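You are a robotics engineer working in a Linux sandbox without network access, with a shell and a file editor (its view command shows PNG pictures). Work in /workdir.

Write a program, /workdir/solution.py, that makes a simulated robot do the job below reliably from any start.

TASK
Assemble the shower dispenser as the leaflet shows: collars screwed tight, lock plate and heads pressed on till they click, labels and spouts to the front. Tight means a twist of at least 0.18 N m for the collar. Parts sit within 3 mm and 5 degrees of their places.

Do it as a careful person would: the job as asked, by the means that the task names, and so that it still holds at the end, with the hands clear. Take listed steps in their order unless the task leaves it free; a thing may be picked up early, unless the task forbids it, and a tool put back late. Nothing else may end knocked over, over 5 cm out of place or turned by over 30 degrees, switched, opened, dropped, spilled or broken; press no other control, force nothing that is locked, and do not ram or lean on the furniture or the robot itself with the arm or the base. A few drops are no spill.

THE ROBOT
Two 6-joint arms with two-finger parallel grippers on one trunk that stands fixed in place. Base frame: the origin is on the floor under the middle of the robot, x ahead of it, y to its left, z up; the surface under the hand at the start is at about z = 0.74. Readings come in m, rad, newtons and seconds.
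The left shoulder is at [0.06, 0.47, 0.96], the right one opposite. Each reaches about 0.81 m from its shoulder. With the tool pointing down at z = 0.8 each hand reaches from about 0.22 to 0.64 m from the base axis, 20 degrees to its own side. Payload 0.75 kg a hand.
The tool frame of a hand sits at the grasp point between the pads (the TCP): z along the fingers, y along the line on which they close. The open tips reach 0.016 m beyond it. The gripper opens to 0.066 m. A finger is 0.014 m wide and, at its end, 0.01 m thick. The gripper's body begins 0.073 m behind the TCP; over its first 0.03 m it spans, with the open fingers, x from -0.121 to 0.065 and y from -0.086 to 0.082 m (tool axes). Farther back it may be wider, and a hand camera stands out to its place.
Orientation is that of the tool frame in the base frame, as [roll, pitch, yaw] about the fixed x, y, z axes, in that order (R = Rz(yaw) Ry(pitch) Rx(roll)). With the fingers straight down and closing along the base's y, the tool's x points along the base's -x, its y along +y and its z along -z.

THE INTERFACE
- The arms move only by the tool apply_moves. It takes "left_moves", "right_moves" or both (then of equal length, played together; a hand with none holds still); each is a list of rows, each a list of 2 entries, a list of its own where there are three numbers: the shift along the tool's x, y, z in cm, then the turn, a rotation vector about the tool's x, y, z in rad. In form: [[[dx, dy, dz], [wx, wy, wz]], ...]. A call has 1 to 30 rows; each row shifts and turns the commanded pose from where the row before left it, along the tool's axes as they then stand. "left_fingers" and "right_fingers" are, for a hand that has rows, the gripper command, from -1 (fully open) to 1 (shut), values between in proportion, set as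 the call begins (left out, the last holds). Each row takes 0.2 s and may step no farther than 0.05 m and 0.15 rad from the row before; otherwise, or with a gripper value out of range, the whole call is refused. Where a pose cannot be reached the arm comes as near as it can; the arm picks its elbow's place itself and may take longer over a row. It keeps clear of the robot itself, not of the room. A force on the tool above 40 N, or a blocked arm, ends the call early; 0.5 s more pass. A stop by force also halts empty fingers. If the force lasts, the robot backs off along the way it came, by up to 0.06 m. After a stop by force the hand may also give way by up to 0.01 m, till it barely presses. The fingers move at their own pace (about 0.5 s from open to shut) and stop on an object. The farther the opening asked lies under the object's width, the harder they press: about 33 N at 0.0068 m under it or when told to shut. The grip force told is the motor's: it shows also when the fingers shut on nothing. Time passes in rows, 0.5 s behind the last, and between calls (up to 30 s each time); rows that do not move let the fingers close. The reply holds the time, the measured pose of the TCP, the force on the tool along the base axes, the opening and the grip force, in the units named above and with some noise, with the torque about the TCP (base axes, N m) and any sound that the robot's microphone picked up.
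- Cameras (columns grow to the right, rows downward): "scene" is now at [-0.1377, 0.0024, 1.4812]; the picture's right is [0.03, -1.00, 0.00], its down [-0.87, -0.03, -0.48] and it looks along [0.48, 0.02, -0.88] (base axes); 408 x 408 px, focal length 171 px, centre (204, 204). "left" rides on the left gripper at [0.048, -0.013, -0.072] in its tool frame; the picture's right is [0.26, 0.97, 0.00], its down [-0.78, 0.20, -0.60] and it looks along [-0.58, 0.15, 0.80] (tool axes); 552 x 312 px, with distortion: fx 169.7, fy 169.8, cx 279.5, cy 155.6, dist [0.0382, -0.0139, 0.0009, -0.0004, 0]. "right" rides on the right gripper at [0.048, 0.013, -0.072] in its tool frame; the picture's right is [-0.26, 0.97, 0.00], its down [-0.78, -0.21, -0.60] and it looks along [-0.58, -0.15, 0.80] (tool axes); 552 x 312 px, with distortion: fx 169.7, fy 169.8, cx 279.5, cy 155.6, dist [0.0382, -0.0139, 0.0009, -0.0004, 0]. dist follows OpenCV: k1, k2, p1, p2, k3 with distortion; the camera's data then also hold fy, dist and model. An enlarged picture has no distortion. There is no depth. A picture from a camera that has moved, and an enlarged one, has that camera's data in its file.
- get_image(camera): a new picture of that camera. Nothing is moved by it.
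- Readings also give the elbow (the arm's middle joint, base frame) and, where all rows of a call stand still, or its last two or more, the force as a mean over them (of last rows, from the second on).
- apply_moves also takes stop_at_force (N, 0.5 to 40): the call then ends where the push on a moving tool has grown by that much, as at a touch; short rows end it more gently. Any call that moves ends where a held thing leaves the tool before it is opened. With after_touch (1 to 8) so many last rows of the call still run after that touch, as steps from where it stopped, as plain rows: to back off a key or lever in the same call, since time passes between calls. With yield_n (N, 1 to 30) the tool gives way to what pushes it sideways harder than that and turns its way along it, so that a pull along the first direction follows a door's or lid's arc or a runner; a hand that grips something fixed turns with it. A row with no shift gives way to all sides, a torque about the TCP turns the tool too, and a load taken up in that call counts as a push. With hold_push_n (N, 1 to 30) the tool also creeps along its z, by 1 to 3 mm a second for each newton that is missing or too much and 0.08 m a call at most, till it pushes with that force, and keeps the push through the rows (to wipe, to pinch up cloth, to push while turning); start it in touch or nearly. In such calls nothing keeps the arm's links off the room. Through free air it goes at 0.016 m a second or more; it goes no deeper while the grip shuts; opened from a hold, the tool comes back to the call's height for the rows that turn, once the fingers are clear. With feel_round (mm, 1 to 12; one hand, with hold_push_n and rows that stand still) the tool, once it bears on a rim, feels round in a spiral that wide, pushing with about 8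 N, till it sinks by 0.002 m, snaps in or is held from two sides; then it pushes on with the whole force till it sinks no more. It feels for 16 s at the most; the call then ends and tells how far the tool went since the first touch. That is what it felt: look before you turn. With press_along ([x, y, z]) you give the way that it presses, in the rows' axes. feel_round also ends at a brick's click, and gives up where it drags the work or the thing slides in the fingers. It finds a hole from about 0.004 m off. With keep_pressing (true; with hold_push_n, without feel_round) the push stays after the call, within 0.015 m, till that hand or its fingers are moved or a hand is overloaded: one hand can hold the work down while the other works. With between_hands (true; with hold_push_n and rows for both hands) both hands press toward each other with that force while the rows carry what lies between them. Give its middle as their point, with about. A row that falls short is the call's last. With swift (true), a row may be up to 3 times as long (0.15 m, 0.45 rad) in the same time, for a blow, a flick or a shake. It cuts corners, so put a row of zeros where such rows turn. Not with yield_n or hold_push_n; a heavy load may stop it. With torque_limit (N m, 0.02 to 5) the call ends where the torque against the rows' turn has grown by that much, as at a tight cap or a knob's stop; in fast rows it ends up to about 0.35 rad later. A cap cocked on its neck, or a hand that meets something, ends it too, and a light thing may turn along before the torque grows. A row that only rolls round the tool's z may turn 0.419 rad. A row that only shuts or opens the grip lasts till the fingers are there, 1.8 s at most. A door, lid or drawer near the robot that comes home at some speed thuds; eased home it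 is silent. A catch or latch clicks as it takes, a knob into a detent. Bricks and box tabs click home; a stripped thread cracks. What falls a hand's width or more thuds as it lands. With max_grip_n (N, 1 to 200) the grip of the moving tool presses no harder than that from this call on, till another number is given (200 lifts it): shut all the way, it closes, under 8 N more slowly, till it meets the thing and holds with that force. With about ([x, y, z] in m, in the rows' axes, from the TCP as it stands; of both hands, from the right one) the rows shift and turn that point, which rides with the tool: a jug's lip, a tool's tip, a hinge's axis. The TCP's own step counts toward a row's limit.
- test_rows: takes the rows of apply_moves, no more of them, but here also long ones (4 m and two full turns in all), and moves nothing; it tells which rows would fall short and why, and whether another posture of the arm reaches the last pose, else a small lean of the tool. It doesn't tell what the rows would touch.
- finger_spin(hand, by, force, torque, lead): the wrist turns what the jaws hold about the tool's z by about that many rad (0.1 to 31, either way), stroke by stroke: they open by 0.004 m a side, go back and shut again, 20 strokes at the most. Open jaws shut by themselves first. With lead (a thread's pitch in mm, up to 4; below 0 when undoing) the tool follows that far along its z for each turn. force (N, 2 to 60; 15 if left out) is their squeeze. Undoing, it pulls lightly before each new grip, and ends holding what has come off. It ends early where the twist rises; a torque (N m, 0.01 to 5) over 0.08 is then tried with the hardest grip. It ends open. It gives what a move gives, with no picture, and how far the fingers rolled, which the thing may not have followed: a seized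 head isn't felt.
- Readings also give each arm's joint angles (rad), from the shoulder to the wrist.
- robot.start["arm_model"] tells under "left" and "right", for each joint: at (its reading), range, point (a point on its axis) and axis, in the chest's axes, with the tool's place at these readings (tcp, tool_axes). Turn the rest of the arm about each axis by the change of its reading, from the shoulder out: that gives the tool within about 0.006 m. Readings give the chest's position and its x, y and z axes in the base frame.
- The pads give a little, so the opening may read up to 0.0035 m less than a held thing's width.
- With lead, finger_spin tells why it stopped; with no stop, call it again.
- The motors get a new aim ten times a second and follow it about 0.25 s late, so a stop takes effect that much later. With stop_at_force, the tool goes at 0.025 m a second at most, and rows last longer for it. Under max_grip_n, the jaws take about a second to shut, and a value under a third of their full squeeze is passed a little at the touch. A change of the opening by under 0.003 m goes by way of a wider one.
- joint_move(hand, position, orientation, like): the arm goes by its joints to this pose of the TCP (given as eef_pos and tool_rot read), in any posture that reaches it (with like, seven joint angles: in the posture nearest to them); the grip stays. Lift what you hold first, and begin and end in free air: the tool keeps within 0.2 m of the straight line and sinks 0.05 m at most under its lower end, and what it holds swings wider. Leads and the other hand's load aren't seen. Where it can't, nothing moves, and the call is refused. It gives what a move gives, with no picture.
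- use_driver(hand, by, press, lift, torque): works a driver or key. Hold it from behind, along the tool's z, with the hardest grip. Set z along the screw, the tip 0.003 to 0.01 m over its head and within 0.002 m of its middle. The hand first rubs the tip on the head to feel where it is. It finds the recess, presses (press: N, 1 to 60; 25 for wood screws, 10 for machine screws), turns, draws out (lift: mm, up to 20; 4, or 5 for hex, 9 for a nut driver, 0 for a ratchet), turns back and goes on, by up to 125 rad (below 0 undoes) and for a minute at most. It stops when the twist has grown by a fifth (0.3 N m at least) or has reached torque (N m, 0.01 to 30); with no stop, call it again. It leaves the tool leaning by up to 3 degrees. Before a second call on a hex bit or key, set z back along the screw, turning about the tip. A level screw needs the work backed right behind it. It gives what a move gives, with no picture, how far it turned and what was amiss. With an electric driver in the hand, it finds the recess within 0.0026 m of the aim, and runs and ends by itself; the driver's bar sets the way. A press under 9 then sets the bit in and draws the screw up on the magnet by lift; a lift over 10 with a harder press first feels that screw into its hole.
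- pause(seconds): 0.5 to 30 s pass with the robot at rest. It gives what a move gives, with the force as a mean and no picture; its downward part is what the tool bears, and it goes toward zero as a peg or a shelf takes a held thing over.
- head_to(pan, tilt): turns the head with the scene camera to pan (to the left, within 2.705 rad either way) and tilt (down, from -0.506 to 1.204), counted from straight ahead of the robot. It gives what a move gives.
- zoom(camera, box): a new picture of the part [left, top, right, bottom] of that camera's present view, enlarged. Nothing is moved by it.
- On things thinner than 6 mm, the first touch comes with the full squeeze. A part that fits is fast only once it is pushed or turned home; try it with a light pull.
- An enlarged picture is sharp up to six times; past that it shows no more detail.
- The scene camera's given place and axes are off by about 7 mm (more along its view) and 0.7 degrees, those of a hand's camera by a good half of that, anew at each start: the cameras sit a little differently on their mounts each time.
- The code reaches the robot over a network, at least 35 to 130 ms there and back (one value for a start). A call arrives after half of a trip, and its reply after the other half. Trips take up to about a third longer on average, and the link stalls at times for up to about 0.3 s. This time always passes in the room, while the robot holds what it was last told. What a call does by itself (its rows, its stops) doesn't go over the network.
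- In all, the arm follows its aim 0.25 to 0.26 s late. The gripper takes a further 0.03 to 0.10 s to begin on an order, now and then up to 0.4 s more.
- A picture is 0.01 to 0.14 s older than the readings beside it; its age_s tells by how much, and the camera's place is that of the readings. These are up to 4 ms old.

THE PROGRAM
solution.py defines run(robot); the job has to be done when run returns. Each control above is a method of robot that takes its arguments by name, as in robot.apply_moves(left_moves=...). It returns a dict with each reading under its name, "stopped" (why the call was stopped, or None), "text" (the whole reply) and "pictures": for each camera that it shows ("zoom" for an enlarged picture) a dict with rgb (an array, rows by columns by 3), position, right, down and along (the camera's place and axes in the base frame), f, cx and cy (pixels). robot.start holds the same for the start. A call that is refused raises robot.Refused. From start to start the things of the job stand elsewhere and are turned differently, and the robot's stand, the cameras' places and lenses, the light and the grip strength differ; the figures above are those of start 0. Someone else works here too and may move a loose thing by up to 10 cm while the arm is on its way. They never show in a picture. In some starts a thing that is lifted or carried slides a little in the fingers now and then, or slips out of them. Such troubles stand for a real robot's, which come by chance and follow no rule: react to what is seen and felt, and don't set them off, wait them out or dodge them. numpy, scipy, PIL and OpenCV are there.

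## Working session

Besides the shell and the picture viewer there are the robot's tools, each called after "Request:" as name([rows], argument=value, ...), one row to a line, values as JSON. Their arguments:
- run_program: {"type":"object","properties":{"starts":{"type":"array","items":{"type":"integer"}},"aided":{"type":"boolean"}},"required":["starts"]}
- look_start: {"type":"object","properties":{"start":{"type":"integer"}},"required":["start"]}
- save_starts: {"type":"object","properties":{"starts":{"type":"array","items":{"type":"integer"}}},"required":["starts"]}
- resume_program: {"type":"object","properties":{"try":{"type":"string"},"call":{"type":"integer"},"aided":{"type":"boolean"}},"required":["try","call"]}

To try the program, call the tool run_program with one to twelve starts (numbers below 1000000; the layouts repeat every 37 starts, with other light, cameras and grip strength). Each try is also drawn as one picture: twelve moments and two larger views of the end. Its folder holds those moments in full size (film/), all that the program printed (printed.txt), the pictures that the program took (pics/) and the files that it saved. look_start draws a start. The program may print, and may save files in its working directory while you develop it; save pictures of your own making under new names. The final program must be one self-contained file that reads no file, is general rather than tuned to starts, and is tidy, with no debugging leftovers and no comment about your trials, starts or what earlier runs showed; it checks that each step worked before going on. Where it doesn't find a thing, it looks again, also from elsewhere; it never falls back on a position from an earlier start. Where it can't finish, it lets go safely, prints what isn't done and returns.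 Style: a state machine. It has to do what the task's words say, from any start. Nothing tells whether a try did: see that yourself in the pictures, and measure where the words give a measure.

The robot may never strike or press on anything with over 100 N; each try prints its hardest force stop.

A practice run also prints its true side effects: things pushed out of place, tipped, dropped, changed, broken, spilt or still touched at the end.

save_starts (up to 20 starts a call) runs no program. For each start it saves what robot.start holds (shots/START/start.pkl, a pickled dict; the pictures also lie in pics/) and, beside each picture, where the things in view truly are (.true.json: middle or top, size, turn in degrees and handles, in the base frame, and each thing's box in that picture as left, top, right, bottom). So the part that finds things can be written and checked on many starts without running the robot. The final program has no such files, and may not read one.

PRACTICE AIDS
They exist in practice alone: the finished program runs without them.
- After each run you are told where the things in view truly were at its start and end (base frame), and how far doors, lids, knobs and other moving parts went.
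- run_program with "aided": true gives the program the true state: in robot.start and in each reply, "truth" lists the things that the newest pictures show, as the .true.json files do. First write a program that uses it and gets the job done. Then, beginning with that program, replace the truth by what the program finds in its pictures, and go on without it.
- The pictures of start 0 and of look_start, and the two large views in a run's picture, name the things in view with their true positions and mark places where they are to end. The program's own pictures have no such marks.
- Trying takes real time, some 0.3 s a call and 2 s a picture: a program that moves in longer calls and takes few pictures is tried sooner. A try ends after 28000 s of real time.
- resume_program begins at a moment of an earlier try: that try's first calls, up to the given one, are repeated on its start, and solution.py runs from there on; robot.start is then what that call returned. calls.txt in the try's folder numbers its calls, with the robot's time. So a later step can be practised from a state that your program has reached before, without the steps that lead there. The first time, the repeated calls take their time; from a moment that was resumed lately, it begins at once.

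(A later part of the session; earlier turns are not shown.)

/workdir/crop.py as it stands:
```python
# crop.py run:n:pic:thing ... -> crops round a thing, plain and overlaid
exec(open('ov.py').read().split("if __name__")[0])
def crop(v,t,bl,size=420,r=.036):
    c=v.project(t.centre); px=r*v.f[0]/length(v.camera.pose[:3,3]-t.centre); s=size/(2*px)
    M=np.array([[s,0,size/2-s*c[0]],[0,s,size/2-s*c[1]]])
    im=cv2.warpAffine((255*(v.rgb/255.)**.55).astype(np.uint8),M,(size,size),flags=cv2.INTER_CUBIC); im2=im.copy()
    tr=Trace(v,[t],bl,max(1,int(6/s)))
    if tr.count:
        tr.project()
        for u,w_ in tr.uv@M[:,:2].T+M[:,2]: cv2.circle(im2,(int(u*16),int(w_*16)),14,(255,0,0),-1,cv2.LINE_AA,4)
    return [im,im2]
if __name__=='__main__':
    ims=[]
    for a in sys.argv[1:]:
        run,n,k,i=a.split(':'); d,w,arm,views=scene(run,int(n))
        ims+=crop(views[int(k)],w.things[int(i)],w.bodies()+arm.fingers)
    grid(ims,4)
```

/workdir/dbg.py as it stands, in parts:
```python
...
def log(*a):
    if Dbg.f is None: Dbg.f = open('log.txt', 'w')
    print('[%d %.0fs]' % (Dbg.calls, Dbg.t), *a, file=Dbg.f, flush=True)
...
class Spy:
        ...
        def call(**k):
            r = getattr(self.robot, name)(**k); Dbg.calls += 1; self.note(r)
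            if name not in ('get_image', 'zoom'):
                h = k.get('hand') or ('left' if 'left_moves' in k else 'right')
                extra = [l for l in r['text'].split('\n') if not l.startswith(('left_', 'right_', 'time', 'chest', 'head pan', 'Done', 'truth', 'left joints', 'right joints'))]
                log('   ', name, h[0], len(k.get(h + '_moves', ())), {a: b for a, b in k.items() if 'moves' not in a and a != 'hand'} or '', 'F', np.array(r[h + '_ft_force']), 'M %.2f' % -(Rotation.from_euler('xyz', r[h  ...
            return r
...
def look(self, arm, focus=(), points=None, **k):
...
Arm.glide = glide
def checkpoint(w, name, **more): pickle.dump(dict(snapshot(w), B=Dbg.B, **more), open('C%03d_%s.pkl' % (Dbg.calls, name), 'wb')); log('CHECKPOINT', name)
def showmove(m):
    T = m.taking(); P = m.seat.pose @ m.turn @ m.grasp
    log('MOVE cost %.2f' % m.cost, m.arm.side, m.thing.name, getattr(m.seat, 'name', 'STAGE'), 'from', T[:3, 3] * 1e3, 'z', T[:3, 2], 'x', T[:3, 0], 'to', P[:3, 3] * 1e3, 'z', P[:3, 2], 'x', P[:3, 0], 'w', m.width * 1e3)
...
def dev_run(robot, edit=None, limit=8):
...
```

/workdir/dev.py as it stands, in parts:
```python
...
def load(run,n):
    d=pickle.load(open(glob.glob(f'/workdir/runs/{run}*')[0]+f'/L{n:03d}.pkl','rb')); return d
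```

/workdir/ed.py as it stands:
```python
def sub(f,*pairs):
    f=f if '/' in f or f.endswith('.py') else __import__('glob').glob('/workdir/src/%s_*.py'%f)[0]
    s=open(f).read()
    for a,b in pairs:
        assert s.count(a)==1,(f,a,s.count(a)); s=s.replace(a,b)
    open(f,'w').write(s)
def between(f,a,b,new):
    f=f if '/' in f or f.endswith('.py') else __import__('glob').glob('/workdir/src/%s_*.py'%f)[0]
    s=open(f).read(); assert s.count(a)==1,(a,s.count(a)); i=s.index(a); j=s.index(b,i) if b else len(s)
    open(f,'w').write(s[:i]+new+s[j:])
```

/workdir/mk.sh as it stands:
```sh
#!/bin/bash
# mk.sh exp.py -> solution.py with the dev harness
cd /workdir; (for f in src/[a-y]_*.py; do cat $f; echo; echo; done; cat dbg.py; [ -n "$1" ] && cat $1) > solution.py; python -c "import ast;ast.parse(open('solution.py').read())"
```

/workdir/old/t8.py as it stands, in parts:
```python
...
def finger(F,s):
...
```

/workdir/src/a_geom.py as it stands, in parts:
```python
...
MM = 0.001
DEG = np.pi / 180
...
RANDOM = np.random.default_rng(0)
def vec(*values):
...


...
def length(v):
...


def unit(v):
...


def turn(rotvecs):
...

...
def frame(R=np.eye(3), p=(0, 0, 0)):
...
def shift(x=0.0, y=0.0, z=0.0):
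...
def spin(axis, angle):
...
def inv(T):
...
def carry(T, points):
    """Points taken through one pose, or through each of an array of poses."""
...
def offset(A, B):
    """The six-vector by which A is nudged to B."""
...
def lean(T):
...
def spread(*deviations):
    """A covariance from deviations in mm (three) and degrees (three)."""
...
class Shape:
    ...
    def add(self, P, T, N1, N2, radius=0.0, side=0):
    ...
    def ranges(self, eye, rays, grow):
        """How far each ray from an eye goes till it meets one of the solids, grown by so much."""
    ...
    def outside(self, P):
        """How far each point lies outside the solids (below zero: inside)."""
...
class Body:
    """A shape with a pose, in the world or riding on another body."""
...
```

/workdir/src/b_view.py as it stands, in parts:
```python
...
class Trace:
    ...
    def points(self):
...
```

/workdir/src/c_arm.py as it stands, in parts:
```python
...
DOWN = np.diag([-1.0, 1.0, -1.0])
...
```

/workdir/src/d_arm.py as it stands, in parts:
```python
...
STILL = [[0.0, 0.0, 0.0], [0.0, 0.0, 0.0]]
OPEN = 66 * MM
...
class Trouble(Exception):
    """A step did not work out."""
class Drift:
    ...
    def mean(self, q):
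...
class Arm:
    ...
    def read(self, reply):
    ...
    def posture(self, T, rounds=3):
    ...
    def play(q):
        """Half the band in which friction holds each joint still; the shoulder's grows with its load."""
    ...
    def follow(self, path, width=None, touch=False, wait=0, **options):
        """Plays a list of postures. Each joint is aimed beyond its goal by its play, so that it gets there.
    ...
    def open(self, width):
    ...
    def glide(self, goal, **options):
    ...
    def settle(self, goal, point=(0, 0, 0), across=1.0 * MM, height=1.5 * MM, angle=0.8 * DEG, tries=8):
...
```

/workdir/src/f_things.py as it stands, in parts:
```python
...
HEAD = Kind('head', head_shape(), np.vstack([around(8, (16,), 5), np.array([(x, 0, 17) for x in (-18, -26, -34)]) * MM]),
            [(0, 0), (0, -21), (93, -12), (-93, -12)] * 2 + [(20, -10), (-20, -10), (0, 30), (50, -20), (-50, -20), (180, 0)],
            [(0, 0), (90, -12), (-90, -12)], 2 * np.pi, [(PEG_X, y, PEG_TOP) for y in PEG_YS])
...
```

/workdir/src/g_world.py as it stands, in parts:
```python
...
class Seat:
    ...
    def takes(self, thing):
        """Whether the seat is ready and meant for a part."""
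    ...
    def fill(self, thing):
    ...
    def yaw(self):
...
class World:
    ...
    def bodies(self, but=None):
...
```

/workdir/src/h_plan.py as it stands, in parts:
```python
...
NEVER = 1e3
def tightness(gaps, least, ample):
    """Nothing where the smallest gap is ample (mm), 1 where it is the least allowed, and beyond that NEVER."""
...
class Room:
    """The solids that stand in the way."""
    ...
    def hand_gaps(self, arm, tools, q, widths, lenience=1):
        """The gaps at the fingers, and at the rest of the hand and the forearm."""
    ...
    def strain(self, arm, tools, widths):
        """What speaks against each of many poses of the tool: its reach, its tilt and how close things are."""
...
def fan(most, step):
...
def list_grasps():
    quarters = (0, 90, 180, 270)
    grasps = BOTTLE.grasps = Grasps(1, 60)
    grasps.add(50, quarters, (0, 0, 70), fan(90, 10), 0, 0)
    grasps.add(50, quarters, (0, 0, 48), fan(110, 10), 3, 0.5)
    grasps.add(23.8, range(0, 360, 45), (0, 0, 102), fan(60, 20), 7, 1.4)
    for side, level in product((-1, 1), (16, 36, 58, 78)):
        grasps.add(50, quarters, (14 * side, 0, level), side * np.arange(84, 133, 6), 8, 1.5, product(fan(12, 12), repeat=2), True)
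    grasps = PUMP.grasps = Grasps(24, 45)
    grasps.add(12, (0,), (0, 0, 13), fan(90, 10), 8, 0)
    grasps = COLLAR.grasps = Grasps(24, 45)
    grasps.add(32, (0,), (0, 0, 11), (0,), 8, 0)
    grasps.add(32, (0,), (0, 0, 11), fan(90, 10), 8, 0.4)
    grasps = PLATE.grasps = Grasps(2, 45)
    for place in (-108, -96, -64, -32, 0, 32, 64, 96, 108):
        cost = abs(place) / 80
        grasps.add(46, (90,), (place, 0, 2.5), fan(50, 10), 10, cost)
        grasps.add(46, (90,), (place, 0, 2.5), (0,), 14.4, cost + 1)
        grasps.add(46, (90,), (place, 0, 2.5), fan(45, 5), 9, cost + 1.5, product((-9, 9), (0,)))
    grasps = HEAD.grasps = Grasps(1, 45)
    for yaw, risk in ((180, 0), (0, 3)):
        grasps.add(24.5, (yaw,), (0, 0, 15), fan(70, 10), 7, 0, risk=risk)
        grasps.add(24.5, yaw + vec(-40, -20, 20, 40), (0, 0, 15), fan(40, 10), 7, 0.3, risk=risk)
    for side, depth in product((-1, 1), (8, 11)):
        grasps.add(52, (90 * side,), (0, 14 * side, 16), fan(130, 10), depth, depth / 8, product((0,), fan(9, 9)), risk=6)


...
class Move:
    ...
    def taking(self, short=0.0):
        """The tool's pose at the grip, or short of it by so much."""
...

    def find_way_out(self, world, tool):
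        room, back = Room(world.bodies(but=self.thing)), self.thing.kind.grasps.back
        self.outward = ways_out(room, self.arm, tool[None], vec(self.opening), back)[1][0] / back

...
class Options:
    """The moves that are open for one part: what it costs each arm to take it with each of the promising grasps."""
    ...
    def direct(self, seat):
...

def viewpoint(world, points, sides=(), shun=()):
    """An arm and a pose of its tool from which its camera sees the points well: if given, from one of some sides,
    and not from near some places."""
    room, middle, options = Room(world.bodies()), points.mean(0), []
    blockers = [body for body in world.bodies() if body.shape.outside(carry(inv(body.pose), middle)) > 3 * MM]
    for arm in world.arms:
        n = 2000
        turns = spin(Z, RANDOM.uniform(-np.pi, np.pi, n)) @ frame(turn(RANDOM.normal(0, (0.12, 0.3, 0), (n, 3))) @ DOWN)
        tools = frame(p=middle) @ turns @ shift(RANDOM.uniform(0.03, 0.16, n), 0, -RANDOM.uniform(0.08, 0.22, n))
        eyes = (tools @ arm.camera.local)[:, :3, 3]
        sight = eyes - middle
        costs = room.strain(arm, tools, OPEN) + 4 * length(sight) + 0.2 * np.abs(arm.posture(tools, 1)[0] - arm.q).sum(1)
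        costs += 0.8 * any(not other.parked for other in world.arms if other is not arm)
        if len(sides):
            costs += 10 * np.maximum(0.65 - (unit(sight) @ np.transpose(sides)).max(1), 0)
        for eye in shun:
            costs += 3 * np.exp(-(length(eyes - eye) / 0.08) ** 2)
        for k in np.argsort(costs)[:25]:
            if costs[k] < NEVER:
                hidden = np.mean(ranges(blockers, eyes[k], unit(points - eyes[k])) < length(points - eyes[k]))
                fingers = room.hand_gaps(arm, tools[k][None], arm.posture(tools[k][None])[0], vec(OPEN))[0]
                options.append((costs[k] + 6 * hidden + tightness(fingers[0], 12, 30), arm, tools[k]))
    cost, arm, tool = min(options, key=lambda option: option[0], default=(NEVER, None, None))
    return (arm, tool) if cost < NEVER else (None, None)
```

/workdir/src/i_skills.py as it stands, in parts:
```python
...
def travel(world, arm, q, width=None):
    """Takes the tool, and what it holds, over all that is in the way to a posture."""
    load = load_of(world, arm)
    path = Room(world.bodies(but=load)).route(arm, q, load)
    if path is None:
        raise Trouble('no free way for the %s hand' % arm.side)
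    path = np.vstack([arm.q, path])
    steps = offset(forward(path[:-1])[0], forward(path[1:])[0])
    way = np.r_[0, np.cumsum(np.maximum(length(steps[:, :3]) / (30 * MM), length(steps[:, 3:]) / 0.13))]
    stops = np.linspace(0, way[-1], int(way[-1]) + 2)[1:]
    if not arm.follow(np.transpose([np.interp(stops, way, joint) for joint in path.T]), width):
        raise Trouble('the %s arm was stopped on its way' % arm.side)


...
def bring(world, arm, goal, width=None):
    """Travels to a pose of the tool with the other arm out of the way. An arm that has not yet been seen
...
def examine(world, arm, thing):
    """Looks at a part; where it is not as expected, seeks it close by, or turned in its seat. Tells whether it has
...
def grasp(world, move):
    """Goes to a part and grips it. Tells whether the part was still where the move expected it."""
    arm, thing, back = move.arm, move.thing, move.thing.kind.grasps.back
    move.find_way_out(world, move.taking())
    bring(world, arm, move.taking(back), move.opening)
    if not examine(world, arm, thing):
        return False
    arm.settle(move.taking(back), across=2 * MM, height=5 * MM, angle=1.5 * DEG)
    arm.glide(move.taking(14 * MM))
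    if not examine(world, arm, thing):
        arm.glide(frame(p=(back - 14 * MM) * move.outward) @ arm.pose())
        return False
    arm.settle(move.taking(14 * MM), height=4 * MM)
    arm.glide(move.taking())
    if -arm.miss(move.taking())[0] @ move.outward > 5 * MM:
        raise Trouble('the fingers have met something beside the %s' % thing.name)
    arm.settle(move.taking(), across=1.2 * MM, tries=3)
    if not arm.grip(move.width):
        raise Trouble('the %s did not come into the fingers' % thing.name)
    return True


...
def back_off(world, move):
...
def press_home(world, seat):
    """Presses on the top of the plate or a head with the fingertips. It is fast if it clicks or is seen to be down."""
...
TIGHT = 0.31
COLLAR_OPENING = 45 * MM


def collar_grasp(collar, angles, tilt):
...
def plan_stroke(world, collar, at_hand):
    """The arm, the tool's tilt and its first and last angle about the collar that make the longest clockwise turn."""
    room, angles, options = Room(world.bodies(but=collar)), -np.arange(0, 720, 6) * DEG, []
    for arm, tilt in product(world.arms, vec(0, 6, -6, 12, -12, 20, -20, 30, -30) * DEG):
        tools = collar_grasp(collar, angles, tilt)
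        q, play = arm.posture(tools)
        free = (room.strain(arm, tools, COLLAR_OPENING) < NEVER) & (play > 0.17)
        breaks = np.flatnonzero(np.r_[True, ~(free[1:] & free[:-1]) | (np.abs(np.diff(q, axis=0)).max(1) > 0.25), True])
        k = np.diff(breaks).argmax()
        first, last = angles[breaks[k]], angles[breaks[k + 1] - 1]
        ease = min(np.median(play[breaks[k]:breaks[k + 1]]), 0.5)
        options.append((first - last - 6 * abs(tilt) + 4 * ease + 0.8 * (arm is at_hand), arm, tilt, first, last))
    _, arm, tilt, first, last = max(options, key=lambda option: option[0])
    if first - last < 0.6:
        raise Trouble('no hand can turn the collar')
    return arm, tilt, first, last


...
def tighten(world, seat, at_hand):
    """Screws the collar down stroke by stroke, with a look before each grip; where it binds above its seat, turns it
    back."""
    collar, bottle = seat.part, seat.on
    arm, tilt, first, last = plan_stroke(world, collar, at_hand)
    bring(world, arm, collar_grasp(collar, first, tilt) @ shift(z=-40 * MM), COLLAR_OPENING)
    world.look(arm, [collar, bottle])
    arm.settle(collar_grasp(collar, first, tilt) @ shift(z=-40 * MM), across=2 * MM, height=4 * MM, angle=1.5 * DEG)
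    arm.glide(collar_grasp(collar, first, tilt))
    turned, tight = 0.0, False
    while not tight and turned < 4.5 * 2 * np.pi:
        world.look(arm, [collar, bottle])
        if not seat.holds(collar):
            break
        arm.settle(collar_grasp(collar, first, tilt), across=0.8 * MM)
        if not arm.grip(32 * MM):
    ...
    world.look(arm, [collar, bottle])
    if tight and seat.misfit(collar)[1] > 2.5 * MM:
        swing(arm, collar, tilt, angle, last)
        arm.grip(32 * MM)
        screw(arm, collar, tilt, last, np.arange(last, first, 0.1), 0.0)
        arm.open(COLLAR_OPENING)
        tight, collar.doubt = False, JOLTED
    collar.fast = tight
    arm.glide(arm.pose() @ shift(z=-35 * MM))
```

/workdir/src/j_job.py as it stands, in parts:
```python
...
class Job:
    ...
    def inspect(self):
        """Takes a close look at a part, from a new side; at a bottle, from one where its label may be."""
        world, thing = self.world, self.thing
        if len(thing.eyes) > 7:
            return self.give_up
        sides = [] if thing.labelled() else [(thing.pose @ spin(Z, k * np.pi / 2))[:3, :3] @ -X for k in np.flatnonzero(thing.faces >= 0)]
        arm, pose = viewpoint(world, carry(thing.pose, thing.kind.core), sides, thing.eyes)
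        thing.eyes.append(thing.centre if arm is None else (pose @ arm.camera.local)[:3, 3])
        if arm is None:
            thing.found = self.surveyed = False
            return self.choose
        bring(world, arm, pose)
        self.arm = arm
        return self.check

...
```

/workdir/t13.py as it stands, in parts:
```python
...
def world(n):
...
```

```bash
cd /workdir; cat > t22.py <<'E'
exec(open('t13.py').read().split("if __name__")[0])
w,B=world(14)
for step in w.steps[:3]:
    for s in step:
        t=[t for t in w.things if not t.seat and s.takes(t)][0]; t.found=True; t.local=s.pose; s.fill(t)
for s in w.steps[2]:
    collar=s.part; room, angles = Room(w.bodies(but=collar)), -np.arange(0, 720, 6) * DEG; out=[]
    for arm, tilt in product(w.arms, vec(0, 6, -6, 12, -12, 20, -20, 30, -30) * DEG):
        tools = collar_grasp(collar, angles, tilt); q, play = arm.posture(tools); up=arm.posture(tools@shift(z=-40*MM))[1]
        r=[]
        for free in ((room.strain(arm, tools, COLLAR_OPENING) < NEVER) & (play > 0.17),(room.strain(arm, tools, COLLAR_OPENING) < NEVER) & (play > 0.17)&(up>0.08)):
            breaks = np.flatnonzero(np.r_[True, ~(free[1:] & free[:-1]) | (np.abs(np.diff(q, axis=0)).max(1) > 0.25), True])
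            k = np.diff(breaks).argmax(); r.append(angles[breaks[k]]-angles[breaks[k + 1] - 1])
        if r[0]>0: out.append('%s%d: %.1f/%.1f (%.2f)'%(arm.side[0],round(tilt/DEG),*r,play.max()))
    print(s.name,' '.join(out))
E
python t22.py
```

```text
collar on the green bottle l0: 5.6/5.6 (0.90) l6: 5.6/5.6 (0.91) l-6: 5.6/5.6 (0.91) l12: 5.7/5.7 (0.90) l-12: 5.4/5.4 (0.90) l20: 5.8/5.8 (0.90) l-20: 5.3/5.3 (0.90) l30: 2.1/1.9 (0.90) l-30: 2.1/1.9 (0.90)
collar on the blue bottle l0: 5.6/5.6 (0.68) l6: 5.6/5.6 (0.78) l-6: 5.6/5.6 (0.84) l12: 5.6/2.1 (0.85) l-12: 5.6/4.9 (0.85) l20: 2.0/1.8 (0.86) l-20: 4.5/4.1 (0.86) l30: 1.8/1.7 (0.86) l-30: 3.9/3.7 (0.86) r30: 0.2/0.2 (0.31) r-30: 0.9/0.9 (0.40)
collar on the orange bottle l6: 1.2/0.9 (0.41) l-6: 2.9/2.5 (0.46) l12: 1.2/1.0 (0.57) l-12: 2.9/2.7 (0.66) l20: 1.2/1.2 (0.74) l-20: 2.9/2.8 (0.74) l30: 1.3/1.3 (0.77) l-30: 2.9/2.8 (0.77) r-12: 0.6/0.6 (0.22) r20: 0.6/0.6 (0.45) r-20: 1.8/1.8 (0.57) r30: 0.8/0.8 (0.65) r-30: 2.2/2.2 (0.65)
```

```bash
cd /workdir; cat ov.py; cat t19.py; python - <<'E'
import pickle
d=pickle.load(open('runs/028_start91/L112.pkl','rb')); print(d['focus'])
d=pickle.load(open('runs/028_start91/L114.pkl','rb')); print(d['focus'])
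E
```

```text
# ov.py run:n:pic ... -> overlays with current models (refit)
exec(open('dev.py').read())
import re
src=open('dbg.py').read()
exec(src[src.index('def frames'):src.index('_view = View')])
ST=pickle.load(open('shots/1/start.pkl','rb'))
def scene(run,n):
    d=load(run,n); w=World(Replay(ST,d['pics'])); restore(w,d['after'],False)
    arm=w.arms[d['side']=='right']; views=[View(p,arm.camera) for p in d['pics']]
    return d,w,arm,views
if __name__=='__main__':
    ims=[]
    for a in sys.argv[1:]:
        run,n,k=a.split(':'); d,w,arm,views=scene(run,int(n)); v=views[int(k)]
        bl=[b for b in w.bodies()+arm.fingers if b is not w.leaflet]
        ims+= [draw(v,[],scale=1.7),draw(v,bl,bl,scale=1.7,apart=5)]
    grid(ims,2)
# replay looks with the current code
exec(open('ov.py').read().split("if __name__")[0])
def relook(run,n,ex=False):
    d=load(run,n); w=World(Replay(ST,d['pics'])); restore(w,d['before'],False); arm=w.arms[d['side']=='right']; arm.read_camera=lambda told:None
    for s in w.seats:
        if s.part and s.done: s.part.fast=True
    focus=[w.things[i] for i in d['focus']]; g=arm.pose(); t0=time.time(); msg='ok'
    try:
        if ex: msg=examine(w,arm,focus[0])
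        else: w.look(arm,focus,d['points'])
    except Trouble as e: msg=e
    print(run,n,msg,'moved',offset(g,arm.pose())*U,'%.2f'%support([View(d['pics'][0],arm.camera)],[w.board,w.bracket],w.bodies()+arm.fingers)[0],[('%.2f'%t.credit,)+against(t,d['truth'],d['B'])[:4] for t in focus],'%.1fs'%(time.time()-t0))
    return w,arm,d
if __name__=='__main__':
    for a in sys.argv[2:]:
        run,n=a.split(':'); relook(run,int(n),sys.argv[1]=='x')
[10]
[10, 6]
```

```bash
cd /workdir; python crop.py 028_start91:112:1:10 028_start91:113:1:10 028_start91:114:1:10 028_start91:119:1:10
```

```text
(no output)
```

View /workdir/v/a.png

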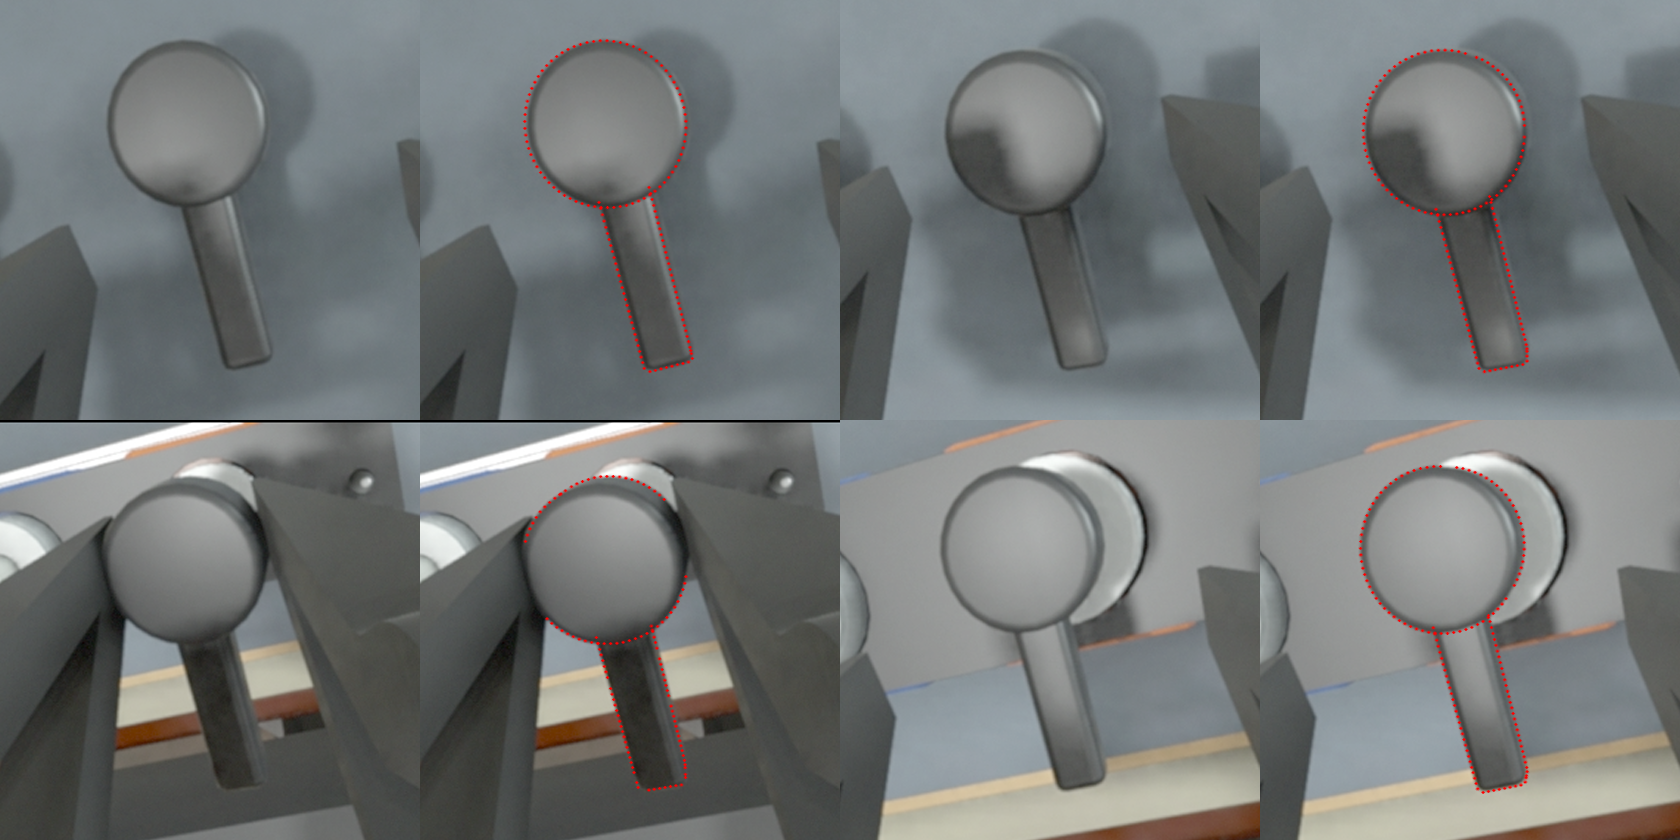

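```bash
cd /workdir; rm -f runs/01[5789]_*/L*.pkl runs/02[0-3]_*/L*.pkl; cat dev.py | sed -n 1,80p | grep -n "def load" -A8; python - <<'E'
from ed import *
sub('i',("""    if not arm.follow(np.transpose([np.interp(stops, way, joint) for joint in path.T]), width):
        raise Trouble('the %s arm was stopped on its way' % arm.side)
""","""    path = np.transpose([np.interp(stops, way, joint) for joint in path.T])
    for leg in np.array_split(path, len(path) // 10 + 1):
        if not arm.follow(leg, width):
            raise Trouble('the %s arm was stopped on its way' % arm.side)
"""),
("""        free = (room.strain(arm, tools, COLLAR_OPENING) < NEVER) & (play > 0.17)
""","""        free = (room.strain(arm, tools, COLLAR_OPENING) < NEVER) & (play > 0.17) & (arm.posture(tools @ BACK)[1] > 0.08)
"""),
("""        options.append((first - last - 6 * abs(tilt) + 4 * ease + 0.8 * (arm is at_hand), arm, tilt, first, last))
    _, arm, tilt, first, last = max(options, key=lambda option: option[0])
    if first - last < 0.6:
        raise Trouble('no hand can turn the collar')
    return arm, tilt, first, last
""","""        merit = first - last - 6 * abs(tilt) + 4 * ease + 0.8 * (arm is at_hand) - 2 * collar.mishaps.get((arm, tilt), 0)
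        if first - last > 0.6:
            options.append((merit, arm, tilt, first, last))
    if not options:
        raise Trouble('no hand can turn the collar')
    return max(options, key=lambda option: option[0])[1:]
"""),
("""    bring(world, arm, collar_grasp(collar, first, tilt) @ shift(z=-40 * MM), COLLAR_OPENING)
""","""    collar.mishaps[arm, tilt] = collar.mishaps.get((arm, tilt), 0) + 1
    bring(world, arm, collar_grasp(collar, first, tilt) @ BACK, COLLAR_OPENING)
"""),
("collar_grasp(collar, first, tilt) @ shift(z=-40 * MM), across","collar_grasp(collar, first, tilt) @ BACK, across"),
("arm.glide(arm.pose() @ shift(z=-35 * MM))","arm.glide(arm.pose() @ BACK)"),
("COLLAR_OPENING = 45 * MM\n","COLLAR_OPENING = 45 * MM\nBACK = shift(z=-38 * MM)\n"),
("""    if not examine(world, arm, thing):
        return False
    arm.settle(move.taking(back)""","""    if not (examine(world, arm, thing) and move.has_room(world)):
        return False
    arm.settle(move.taking(back)"""),
("""    if not examine(world, arm, thing):
        arm.glide(frame(p=(back""","""    if not (examine(world, arm, thing) and move.has_room(world)):
        arm.glide(frame(p=(back"""),
)
sub('h',("""    def find_way_out(self, world, tool):""","""    def has_room(self, world):
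        return Room(world.bodies(but=self.thing)).strain(self.arm, self.taking(), self.opening) < NEVER

    def find_way_out(self, world, tool):"""),
("""        grasps.add(24.5, yaw + vec(-40, -20, 20, 40), (0, 0, 15), fan(40, 10), 7, 0.3, risk=risk)
""","""        for aside in (14, 28):
            grasps.add(24.5, (yaw - aside, yaw + aside), (0, 0, 15), fan(40, 10), 7, aside / 50, risk=risk)
"""))
between('h','def viewpoint',None,'''def viewpoint(world, points, sides=(), cone=50 * DEG, shun=()):
    """An arm and a pose of its tool from which its camera sees the points well: if given, from within a cone round
    one of some sides, and not from near some places."""
    room, middle, options = Room(world.bodies()), points.mean(0), []
    blockers = [body for body in world.bodies() if body.shape.outside(carry(inv(body.pose), middle)) > 3 * MM]
    for arm in world.arms:
        n = 30000
        turns = spin(Z, RANDOM.uniform(-np.pi, np.pi, n)) @ frame(turn(RANDOM.normal(0, (0.15, 0.35, 0), (n, 3))) @ DOWN)
        tools = frame(p=middle) @ turns @ shift(RANDOM.uniform(0.02, 0.16, n), 0, -RANDOM.uniform(0.04, 0.22, n))
        eyes = (tools @ arm.camera.local)[:, :3, 3]
        aslant = np.arccos((unit(eyes - middle) @ np.transpose(sides)).max(1)) if len(sides) else np.zeros(n)
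        costs = 10 * np.maximum(aslant - cone, 0)
        some = np.argsort(costs, kind='stable')[:2500]
        tools, eyes, costs = tools[some], eyes[some], costs[some]
        costs += room.strain(arm, tools, OPEN) + 4 * length(eyes - middle)
        costs += 0.2 * np.abs(arm.posture(tools, 1)[0] - arm.q).sum(1)
        costs += 0.8 * any(not other.parked for other in world.arms if other is not arm)
        for eye in shun:
            costs += 3 * np.exp(-(length(eyes - eye) / 0.08) ** 2)
        for k in np.argsort(costs)[:40]:
            if costs[k] < NEVER:
                fingers = [Body(finger.shape, tools[k] @ finger.local, blur=4 * MM) for finger in arm.fingers]
                hidden = np.mean(ranges(blockers + fingers, eyes[k], unit(points - eyes[k])) < length(points - eyes[k]))
                gaps = room.hand_gaps(arm, tools[k][None], arm.posture(tools[k][None])[0], vec(OPEN))[0]
                options.append((costs[k] + 6 * hidden + tightness(gaps[0], 12, 30), arm, tools[k]))
    cost, arm, tool = min(options, key=lambda option: option[0], default=(NEVER, None, None))
    return (arm, tool) if cost < NEVER else (None, None)
''')
sub('j',("sides, thing.eyes)","sides, shun=thing.eyes)"))
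E
cat > t23.py <<'E'
exec(open('t13.py').read().split("if __name__")[0])
for n in map(int,sys.argv[1:]):
    w,B=world(n)
    for step in w.steps:
        for s in step:
            t=[t for t in w.things if not t.seat and s.takes(t)][0]; t.found=True; t.local=s.pose; s.fill(t)
    for s in w.steps[-1]:
        out=[]; t0=time.time()
        for az in (45,135,225,315,0,180):
            sides=[vec(np.cos(az*DEG)*np.cos(25*DEG),np.sin(az*DEG)*np.cos(25*DEG),np.sin(25*DEG))]
            arm,pose=viewpoint(w,carry(s.pose,HEAD.core),sides,12*DEG)
            if arm is None: out.append('none'); continue
            e=(pose@arm.camera.local)[:3,3]-s.part.centre
            out.append('%s az%4.0f el%3.0f d%3.0f t%2.0f'%(arm.side[0],np.arctan2(e[1],e[0])/DEG%360,np.arcsin(unit(e)[2])/DEG,length(e)*1e3,180-lean(pose)/DEG))
        print(n,s.name[24:30],' | '.join(out),'%.1fs'%((time.time()-t0)/6))
E
python t23.py 1 14 17
```

```text
59:def load(run,n):
60-    d=pickle.load(open(glob.glob(f'/workdir/runs/{run}*')[0]+f'/L{n:03d}.pkl','rb')); return d
1 green  l az  47 el 35 d180 t 8 | l az 127 el 35 d190 t 8 | r az 230 el 38 d198 t 8 | r az 312 el 38 d199 t 3 | l az  16 el 37 d149 t22 | l az 170 el 36 d175 t12 0.7s
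1 blue b l az  57 el 26 d216 t10 | l az 128 el 30 d193 t12 | r az 236 el 31 d204 t 5 | r az 314 el 37 d208 t 5 | r az 348 el 33 d174 t17 | r az 189 el 36 d180 t11 0.7s
1 orange l az  52 el 35 d211 t22 | l az 129 el 37 d215 t 6 | r az 231 el 34 d175 t15 | r az 317 el 37 d188 t 8 | r az   1 el 37 d179 t 7 | r az 185 el 38 d180 t 8 0.7s
14 green  l az  55 el 31 d164 t17 | l az 130 el 36 d205 t 1 | l az 214 el 34 d186 t15 | l az 307 el 43 d183 t 1 | l az   8 el 34 d176 t13 | l az 177 el 39 d185 t10 0.7s
14 blue b l az  51 el 36 d203 t 9 | l az 134 el 36 d202 t 4 | r az 236 el 26 d220 t 7 | r az 293 el 30 d222 t26 | l az  21 el 41 d187 t19 | l az 182 el 39 d168 t13 0.6s
14 orange l az  50 el 35 d188 t12 | l az 132 el 38 d180 t12 | r az 227 el 33 d176 t 9 | r az 305 el 26 d223 t17 | l az  21 el 50 d184 t21 | l az 169 el 32 d186 t10 0.6s
17 green  l az  47 el 35 d163 t13 | l az 133 el 39 d193 t 5 | l az 222 el 34 d202 t 5 | l az 324 el 33 d187 t31 | l az  10 el 31 d172 t16 | l az 181 el 39 d187 t 4 0.7s
17 blue b l az  40 el 36 d195 t 5 | l az 128 el 38 d198 t 8 | r az 235 el 32 d200 t 8 | r az 305 el 28 d250 t15 | l az 357 el 35 d174 t14 | l az 175 el 38 d183 t10 0.7s
17 orange l az  45 el 32 d191 t 8 | l az 132 el 39 d201 t 4 | r az 238 el 33 d187 t11 | r az 307 el 32 d198 t 9 | l az 356 el 35 d158 t14 | l az 177 el 38 d171 t 9 0.8s
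```

```bash
cd /workdir; python - <<'E'
from ed import *
sub('dbg.py',("def checkpoint(","""_travel = travel
def travel(world, arm, q, *a, **k):
    _travel(world, arm, q, *a, **k); log('  arrived', arm.side, offset(arm.pose(), arm.pose(q)) * U)
def checkpoint("""))
E
cat > exp.py <<'E'
def run(robot):
    def edit(job):
        w = job.world
        far = [t for t in robot.start['truth'] if 'bracket' in t['name']][0]['centre'][0] > 0.43
        k = 2 if far else 1
        w.steps = [[step[min(k, len(step) - 1)]] for step in w.steps]; w.seats = sum(w.steps, [])
        def views(seat, tag, azs):
            for az in azs:
                e = 20 * DEG; sides = [vec(np.cos(az * DEG) * np.cos(e), np.sin(az * DEG) * np.cos(e), np.sin(e))]
                arm, pose = viewpoint(w, carry(seat.pose, HEAD.core), sides, 8 * DEG)
                if arm is None: continue
                bring(w, arm, pose, OPEN); keep = seat.part.local
                log('GAUGE', tag, az); w.look(arm, [seat.part]); seat.part.local = keep
        def twist(seat, rx, ry, tag):
            head = seat.part; head.local = seat.middle() @ spin(Z, -seat.yaw()); head.doubt = spread(.3, .3, .3, .1, .1, .3); seat.done = True
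            move = Options(w, head).direct(seat); showmove(move); log('TWIST', tag, rx, ry)
            assert grasp(w, move)
            arm, axis = move.arm, frame(p=head.pose[:3, 3] + 8 * MM * Z)
            if rx or ry:
                goal = axis @ frame(turn(vec(rx, ry, 0) * DEG)) @ inv(axis) @ arm.pose()
                arm.glide(goal, touch=True); arm.call([STILL] * 2)
            w.look(arm, [head]); log('HELD')
            back_off(w, move); w.look(arm, [head]); log('RELEASED')
        def review():
            seat = w.steps[-1][0]
            views(seat, 'a', (130, 230))
            twist(seat, 0, -7, 'b'); views(seat, 'b', (50, 130, 230))
            twist(seat, 0, 7, 'c')
            twist(seat, 7, 0, 'd'); views(seat, 'd', (130, 230, 180))
            twist(seat, 0, 0, 'e')
            twist(seat, 0, 7, 'f'); views(seat, 'f', (130, 230))
            seat.part.fast = False; press_home(w, seat); log('PRESSED')
            return job.finish
        job.review = review
    dev_run(robot, edit, 5)
E
./mk.sh exp.py
```

```text
(no output)
```

Request:
run_program(starts=[14,1,4,5], aided=true)

```text
start 14: the program ran to its end; ended at 156 s after 205 calls; force stops 0; side effects: none; picture: runs/029_start14/film.png
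truly, at the start (base frame, m): shampoo bottle middle [0.525, 0.389, 0.803], turned 111.0 degrees; conditioner bottle middle [0.551, 0.268, 0.803], turned -147.0 degrees; body wash bottle middle [0.368, 0.465, 0.803], turned 118.0 degrees; pump middle [0.615, 0.27, 0.816], turned -90.0 degrees; collar middle [0.44, -0.105, 0.758], turned -90.0 degrees; pump head middle [0.591, -0.125, 0.772], turned -90.0 degrees; collar middle [0.44, -0.165, 0.758], turned -90.0 degrees; pump head middle [0.591, -0.185, 0.772], turned -90.0 degrees; collar middle [0.44, -0.225, 0.758], turned -90.0 degrees; pump head middle [0.591, -0.245, 0.772], turned -90.0 degrees; lock plate middle [0.61, 0.06, 0.766], turned -90.0 degrees; dispenser bracket middle [0.445, 0.09, 0.806], turned -90.0 degrees; dispenser parts board middle [0.515, 0.09, 0.792], turned -90.0 degrees; yellow cloth middle [0.519, 0.615, 0.746]
truly, at the end (base frame, m): shampoo bottle middle [0.525, 0.389, 0.803], turned 111.0 degrees; pump middle [0.615, 0.39, 0.816], turned -90.0 degrees; conditioner bottle middle [0.551, 0.268, 0.803], turned -147.0 degrees; pump middle [0.615, 0.33, 0.816], turned -90.0 degrees; body wash bottle middle [0.445, 0.026, 0.811], turned -90.0 degrees; pump middle [0.615, 0.27, 0.816], turned -90.0 degrees; collar middle [0.44, -0.105, 0.758], turned -90.0 degrees; pump head middle [0.591, -0.125, 0.772], turned -90.0 degrees; collar middle [0.44, -0.165, 0.758], turned -90.0 degrees; pump head middle [0.591, -0.185, 0.772], turned -90.0 degrees; collar middle [0.44, -0.225, 0.758], turned -90.0 degrees; pump head middle [0.591, -0.245, 0.772], turned -90.0 degrees; lock plate middle [0.61, 0.06, 0.766], turned -90.0 degrees
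Trouble: min() iterable argument is empty.
Trouble: min() iterable argument is empty.
Trouble: min() iterable argument is empty.
Trouble: min() iterable argument is empty.
Trouble: min() iterable argument is empty.
Trouble: min() iterable argument is empty.
Trouble: min() iterable argument is empty.
Trouble: min() iterable argument is empty.
Trouble: min() iterable argument is empty.
Trouble: min() iterable argument is empty.
Trouble: min() iterable argument is empty.
Trouble: min() iterable argument is empty.
Trouble: min() iterable argument is empty.
Trouble: min() iterable argument is empty.
Not done: pump in the orange bottle, collar on the orange bottle, lock plate, head on the pump in the orange bottle.

start 1: the program ran to its end; ended at 145 s after 174 calls; force stops 0; side effects: none; picture: runs/029_start1/film.png
truly, at the start (base frame, m): shampoo bottle middle [0.329, 0.112, 0.803], turned 126.0 degrees; pump middle [0.515, 0.24, 0.816], turned -90.0 degrees; conditioner bottle middle [0.44, 0.076, 0.803], turned 80.0 degrees; pump middle [0.515, 0.18, 0.816], turned -90.0 degrees; body wash bottle middle [0.267, 0.232, 0.803], turned 12.0 degrees; pump middle [0.515, 0.12, 0.816], turned -90.0 degrees; collar middle [0.34, -0.255, 0.758], turned -90.0 degrees; pump head middle [0.491, -0.275, 0.772], turned -90.0 degrees; collar middle [0.327, -0.317, 0.758], turned 38.0 degrees; pump head middle [0.491, -0.335, 0.772], turned -90.0 degrees; collar middle [0.34, -0.375, 0.758], turned -90.0 degrees; pump head middle [0.491, -0.395, 0.772], turned -90.0 degrees; lock plate middle [0.51, -0.09, 0.766], turned -90.0 degrees; dispenser bracket middle [0.345, -0.06, 0.806], turned -90.0 degrees; dispenser parts board middle [0.415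, -0.06, 0.792], turned -90.0 degrees
truly, at the end (base frame, m): shampoo bottle middle [0.329, 0.112, 0.803], turned 126.0 degrees; pump middle [0.515, 0.24, 0.816], turned -90.0 degrees; conditioner bottle middle [0.346, -0.061, 0.811], turned -90.0 degrees; pump middle [0.515, 0.18, 0.816], turned -90.0 degrees; body wash bottle middle [0.267, 0.232, 0.803], turned 12.0 degrees; pump middle [0.515, 0.12, 0.816], turned -90.0 degrees; collar middle [0.34, -0.255, 0.758], turned -90.0 degrees; pump head middle [0.491, -0.275, 0.772], turned -90.0 degrees; collar middle [0.327, -0.317, 0.758], turned 38.0 degrees; pump head middle [0.491, -0.335, 0.772], turned -90.0 degrees; collar middle [0.34, -0.375, 0.758], turned -90.0 degrees; pump head middle [0.491, -0.395, 0.772], turned -90.0 degrees; lock plate middle [0.51, -0.09, 0.766], turned -90.0 degrees; yellow cloth middle [0.419, 0.465, 0.746]
Trouble: min() iterable argument is empty.
Trouble: min() iterable argument is empty.
Trouble: min() iterable argument is empty.
Trouble: min() iterable argument is empty.
Trouble: min() iterable argument is empty.
Trouble: min() iterable argument is empty.
Trouble: min() iterable argument is empty.
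Trouble: min() iterable argument is empty.
Trouble: min() iterable argument is empty.
Trouble: min() iterable argument is empty.
Trouble: min() iterable argument is empty.
Trouble: min() iterable argument is empty.
Trouble: min() iterable argument is empty.
Trouble: min() iterable argument is empty.
Not done: pump in the blue bottle, collar on the blue bottle, lock plate, head on the pump in the blue bottle.

start 4: the program ran to its end; ended at 151 s after 178 calls; force stops 0; side effects: none; picture: runs/029_start4/film.png
truly, at the start (base frame, m): shampoo bottle middle [0.37, 0.267, 0.803], turned 155.0 degrees; pump middle [0.465, 0.39, 0.816], turned -90.0 degrees; conditioner bottle middle [0.408, 0.424, 0.803], turned 109.0 degrees; pump middle [0.465, 0.33, 0.816], turned -90.0 degrees; body wash bottle middle [0.265, 0.452, 0.803], turned -136.0 degrees; pump middle [0.465, 0.27, 0.816], turned -90.0 degrees; collar middle [0.31, -0.102, 0.758], turned 122.0 degrees; pump head middle [0.441, -0.125, 0.772], turned -90.0 degrees; collar middle [0.29, -0.165, 0.758], turned -90.0 degrees; pump head middle [0.441, -0.185, 0.772], turned -90.0 degrees; collar middle [0.29, -0.225, 0.758], turned -90.0 degrees; pump head middle [0.441, -0.245, 0.772], turned -90.0 degrees; lock plate middle [0.46, 0.06, 0.766], turned -90.0 degrees; dispenser bracket middle [0.295, 0.09, 0.806], turned -90.0 degrees; dispenser parts board middle [0.365, 0.09, 0.792], turned -90.0 degrees; leaflet middle [0.675, 0.138, 0.873], turned -83.0 degrees
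truly, at the end (base frame, m): shampoo bottle middle [0.37, 0.267, 0.803], turned 155.0 degrees; pump middle [0.465, 0.39, 0.816], turned -90.0 degrees; conditioner bottle middle [0.296, 0.089, 0.811], turned -90.0 degrees; pump middle [0.465, 0.33, 0.816], turned -90.0 degrees; body wash bottle middle [0.265, 0.452, 0.803], turned -136.0 degrees; pump middle [0.465, 0.27, 0.816], turned -90.0 degrees; collar middle [0.31, -0.102, 0.758], turned 122.0 degrees; pump head middle [0.441, -0.125, 0.772], turned -90.0 degrees; collar middle [0.29, -0.165, 0.758], turned -90.0 degrees; pump head middle [0.441, -0.185, 0.772], turned -90.0 degrees; collar middle [0.29, -0.225, 0.758], turned -90.0 degrees; pump head middle [0.441, -0.245, 0.772], turned -90.0 degrees; lock plate middle [0.46, 0.06, 0.766], turned -90.0 degrees; yellow cloth middle [0.369, 0.615, 0.746]
Trouble: min() iterable argument is empty.
Trouble: min() iterable argument is empty.
Trouble: min() iterable argument is empty.
Trouble: min() iterable argument is empty.
Trouble: min() iterable argument is empty.
Trouble: min() iterable argument is empty.
Trouble: min() iterable argument is empty.
Trouble: min() iterable argument is empty.
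Trouble: min() iterable argument is empty.
Trouble: min() iterable argument is empty.
Trouble: min() iterable argument is empty.
Trouble: min() iterable argument is empty.
Trouble: min() iterable argument is empty.
Trouble: min() iterable argument is empty.
Not done: pump in the blue bottle, collar on the blue bottle, lock plate, head on the pump in the blue bottle.

start 5: the program ran to its end; ended at 134 s after 166 calls; force stops 0; side effects: none; picture: runs/029_start5/film.png
truly, at the start (base frame, m): shampoo bottle middle [0.334, 0.243, 0.803], turned 171.0 degrees; pump middle [0.565, 0.34, 0.816], turned -90.0 degrees; conditioner bottle middle [0.48, 0.335, 0.803], turned 137.0 degrees; pump middle [0.565, 0.28, 0.816], turned -90.0 degrees; body wash bottle middle [0.349, 0.391, 0.803], turned -69.0 degrees; pump middle [0.565, 0.22, 0.816], turned -90.0 degrees; collar middle [0.375, -0.163, 0.758], turned -63.0 degrees; pump head middle [0.541, -0.175, 0.772], turned -90.0 degrees; collar middle [0.394, -0.225, 0.758], turned -100.0 degrees; pump head middle [0.541, -0.235, 0.772], turned -90.0 degrees; collar middle [0.39, -0.275, 0.758], turned -90.0 degrees; pump head middle [0.541, -0.295, 0.772], turned -90.0 degrees; lock plate middle [0.56, 0.01, 0.766], turned -90.0 degrees; dispenser bracket middle [0.395, 0.04, 0.806], turned -90.0 degrees; dispenser parts board middle [0.465, 0.04, 0.792], turned -90.0 degrees
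truly, at the end (base frame, m): shampoo bottle middle [0.334, 0.243, 0.803], turned 171.0 degrees; pump middle [0.565, 0.34, 0.816], turned -90.0 degrees; conditioner bottle middle [0.395, 0.039, 0.811], turned -90.0 degrees; pump middle [0.565, 0.28, 0.816], turned -90.0 degrees; body wash bottle middle [0.349, 0.391, 0.803], turned -69.0 degrees; pump middle [0.565, 0.22, 0.816], turned -90.0 degrees; collar middle [0.375, -0.163, 0.758], turned -63.0 degrees; pump head middle [0.541, -0.175, 0.772], turned -90.0 degrees; collar middle [0.394, -0.225, 0.758], turned -100.0 degrees; pump head middle [0.541, -0.235, 0.772], turned -90.0 degrees; collar middle [0.39, -0.275, 0.758], turned -90.0 degrees; pump head middle [0.541, -0.295, 0.772], turned -90.0 degrees; lock plate middle [0.56, 0.01, 0.766], turned -90.0 degrees
Trouble: min() iterable argument is empty.
Trouble: min() iterable argument is empty.
Trouble: min() iterable argument is empty.
Trouble: min() iterable argument is empty.
Trouble: min() iterable argument is empty.
Trouble: min() iterable argument is empty.
Trouble: min() iterable argument is empty.
Trouble: min() iterable argument is empty.
Trouble: min() iterable argument is empty.
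Trouble: min() iterable argument is empty.
Trouble: min() iterable argument is empty.
Trouble: min() iterable argument is empty.
Trouble: min() iterable argument is empty.
Trouble: min() iterable argument is empty.
Not done: pump in the blue bottle, collar on the blue bottle, lock plate, head on the pump in the blue bottle.
```

```bash
cd /workdir; grep -h arrived runs/029_*/log.txt | sed 's/.*arrived//' | awk '{printf "%s;", $0}' | sed 's/  */ /g' | cut -c1-1800; python - <<'E'
from ed import *
sub('exp.py',("def run(robot):\n","""def run(robot):
    global best_move
    _best = best_move
    def best_move(world, things, seats):
        return min(filter(None, [_best(world, [t], seats) for t in things]), key=lambda m: m.cost, default=None)
"""))
E
./mk.sh exp.py
```

```text
 left [-0. 1.9 0.4 -0.6 0.3 0.1]; left [-3.2 -1.3 -0.3 0.4 -0.1 -0.6]; left [-1.2 0.2 -0.9 0.2 -0.1 0.2]; left [ 0.6 0.5 -2.1 -0. -0.2 0.4]; left [-0.2 -1.2 1. -0.1 -0.3 -0.1]; left [ 2.3 1. 1.4 0.6 -0.2 0. ]; left [ 1.4 0.9 0.8 -0.6 -0.1 0. ]; left [ 1.2 0.4 -2.1 0.2 0.8 0.2]; left [ 0.9 -0. 2.8 0.1 -0.2 -0.5]; left [ 0.2 0.1 -2.2 0.1 0.4 0. ]; left [-5.2 -1.2 -0.4 -0.5 0.1 -0.5]; left [-2.5 -2. 1.3 0.4 0.3 -0.1]; left [-2. 1.3 1. -0.8 -0.2 -0. ]; left [-2.4 -0.4 -1.1 0.6 0.4 0.2]; left [ 0.9 1.5 4.9 -0.1 -0.6 -0.2]; left [-2.1 -0.1 0.3 0. 0.3 0. ]; left [-0.5 -0.1 -1.1 -0. -0.1 0.1]; left [ 1.3 3.5 -1.2 0.1 0.6 0.2]; left [ 2.5 -1.2 0.8 -0.4 0.3 -0. ]; left [ 2.5 -2.7 0.3 0.2 -0.2 -0.5]; left [ 1.1 -0.7 0.8 0.1 -0.5 0.4]; left [-0.2 -2.2 -1.9 -0.3 0.1 -0.2]; left [-3.4 -1.2 1.4 -0.5 0. -0.2]; left [ 0.8 -2. -0.3 0.2 0.6 0. ];
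```

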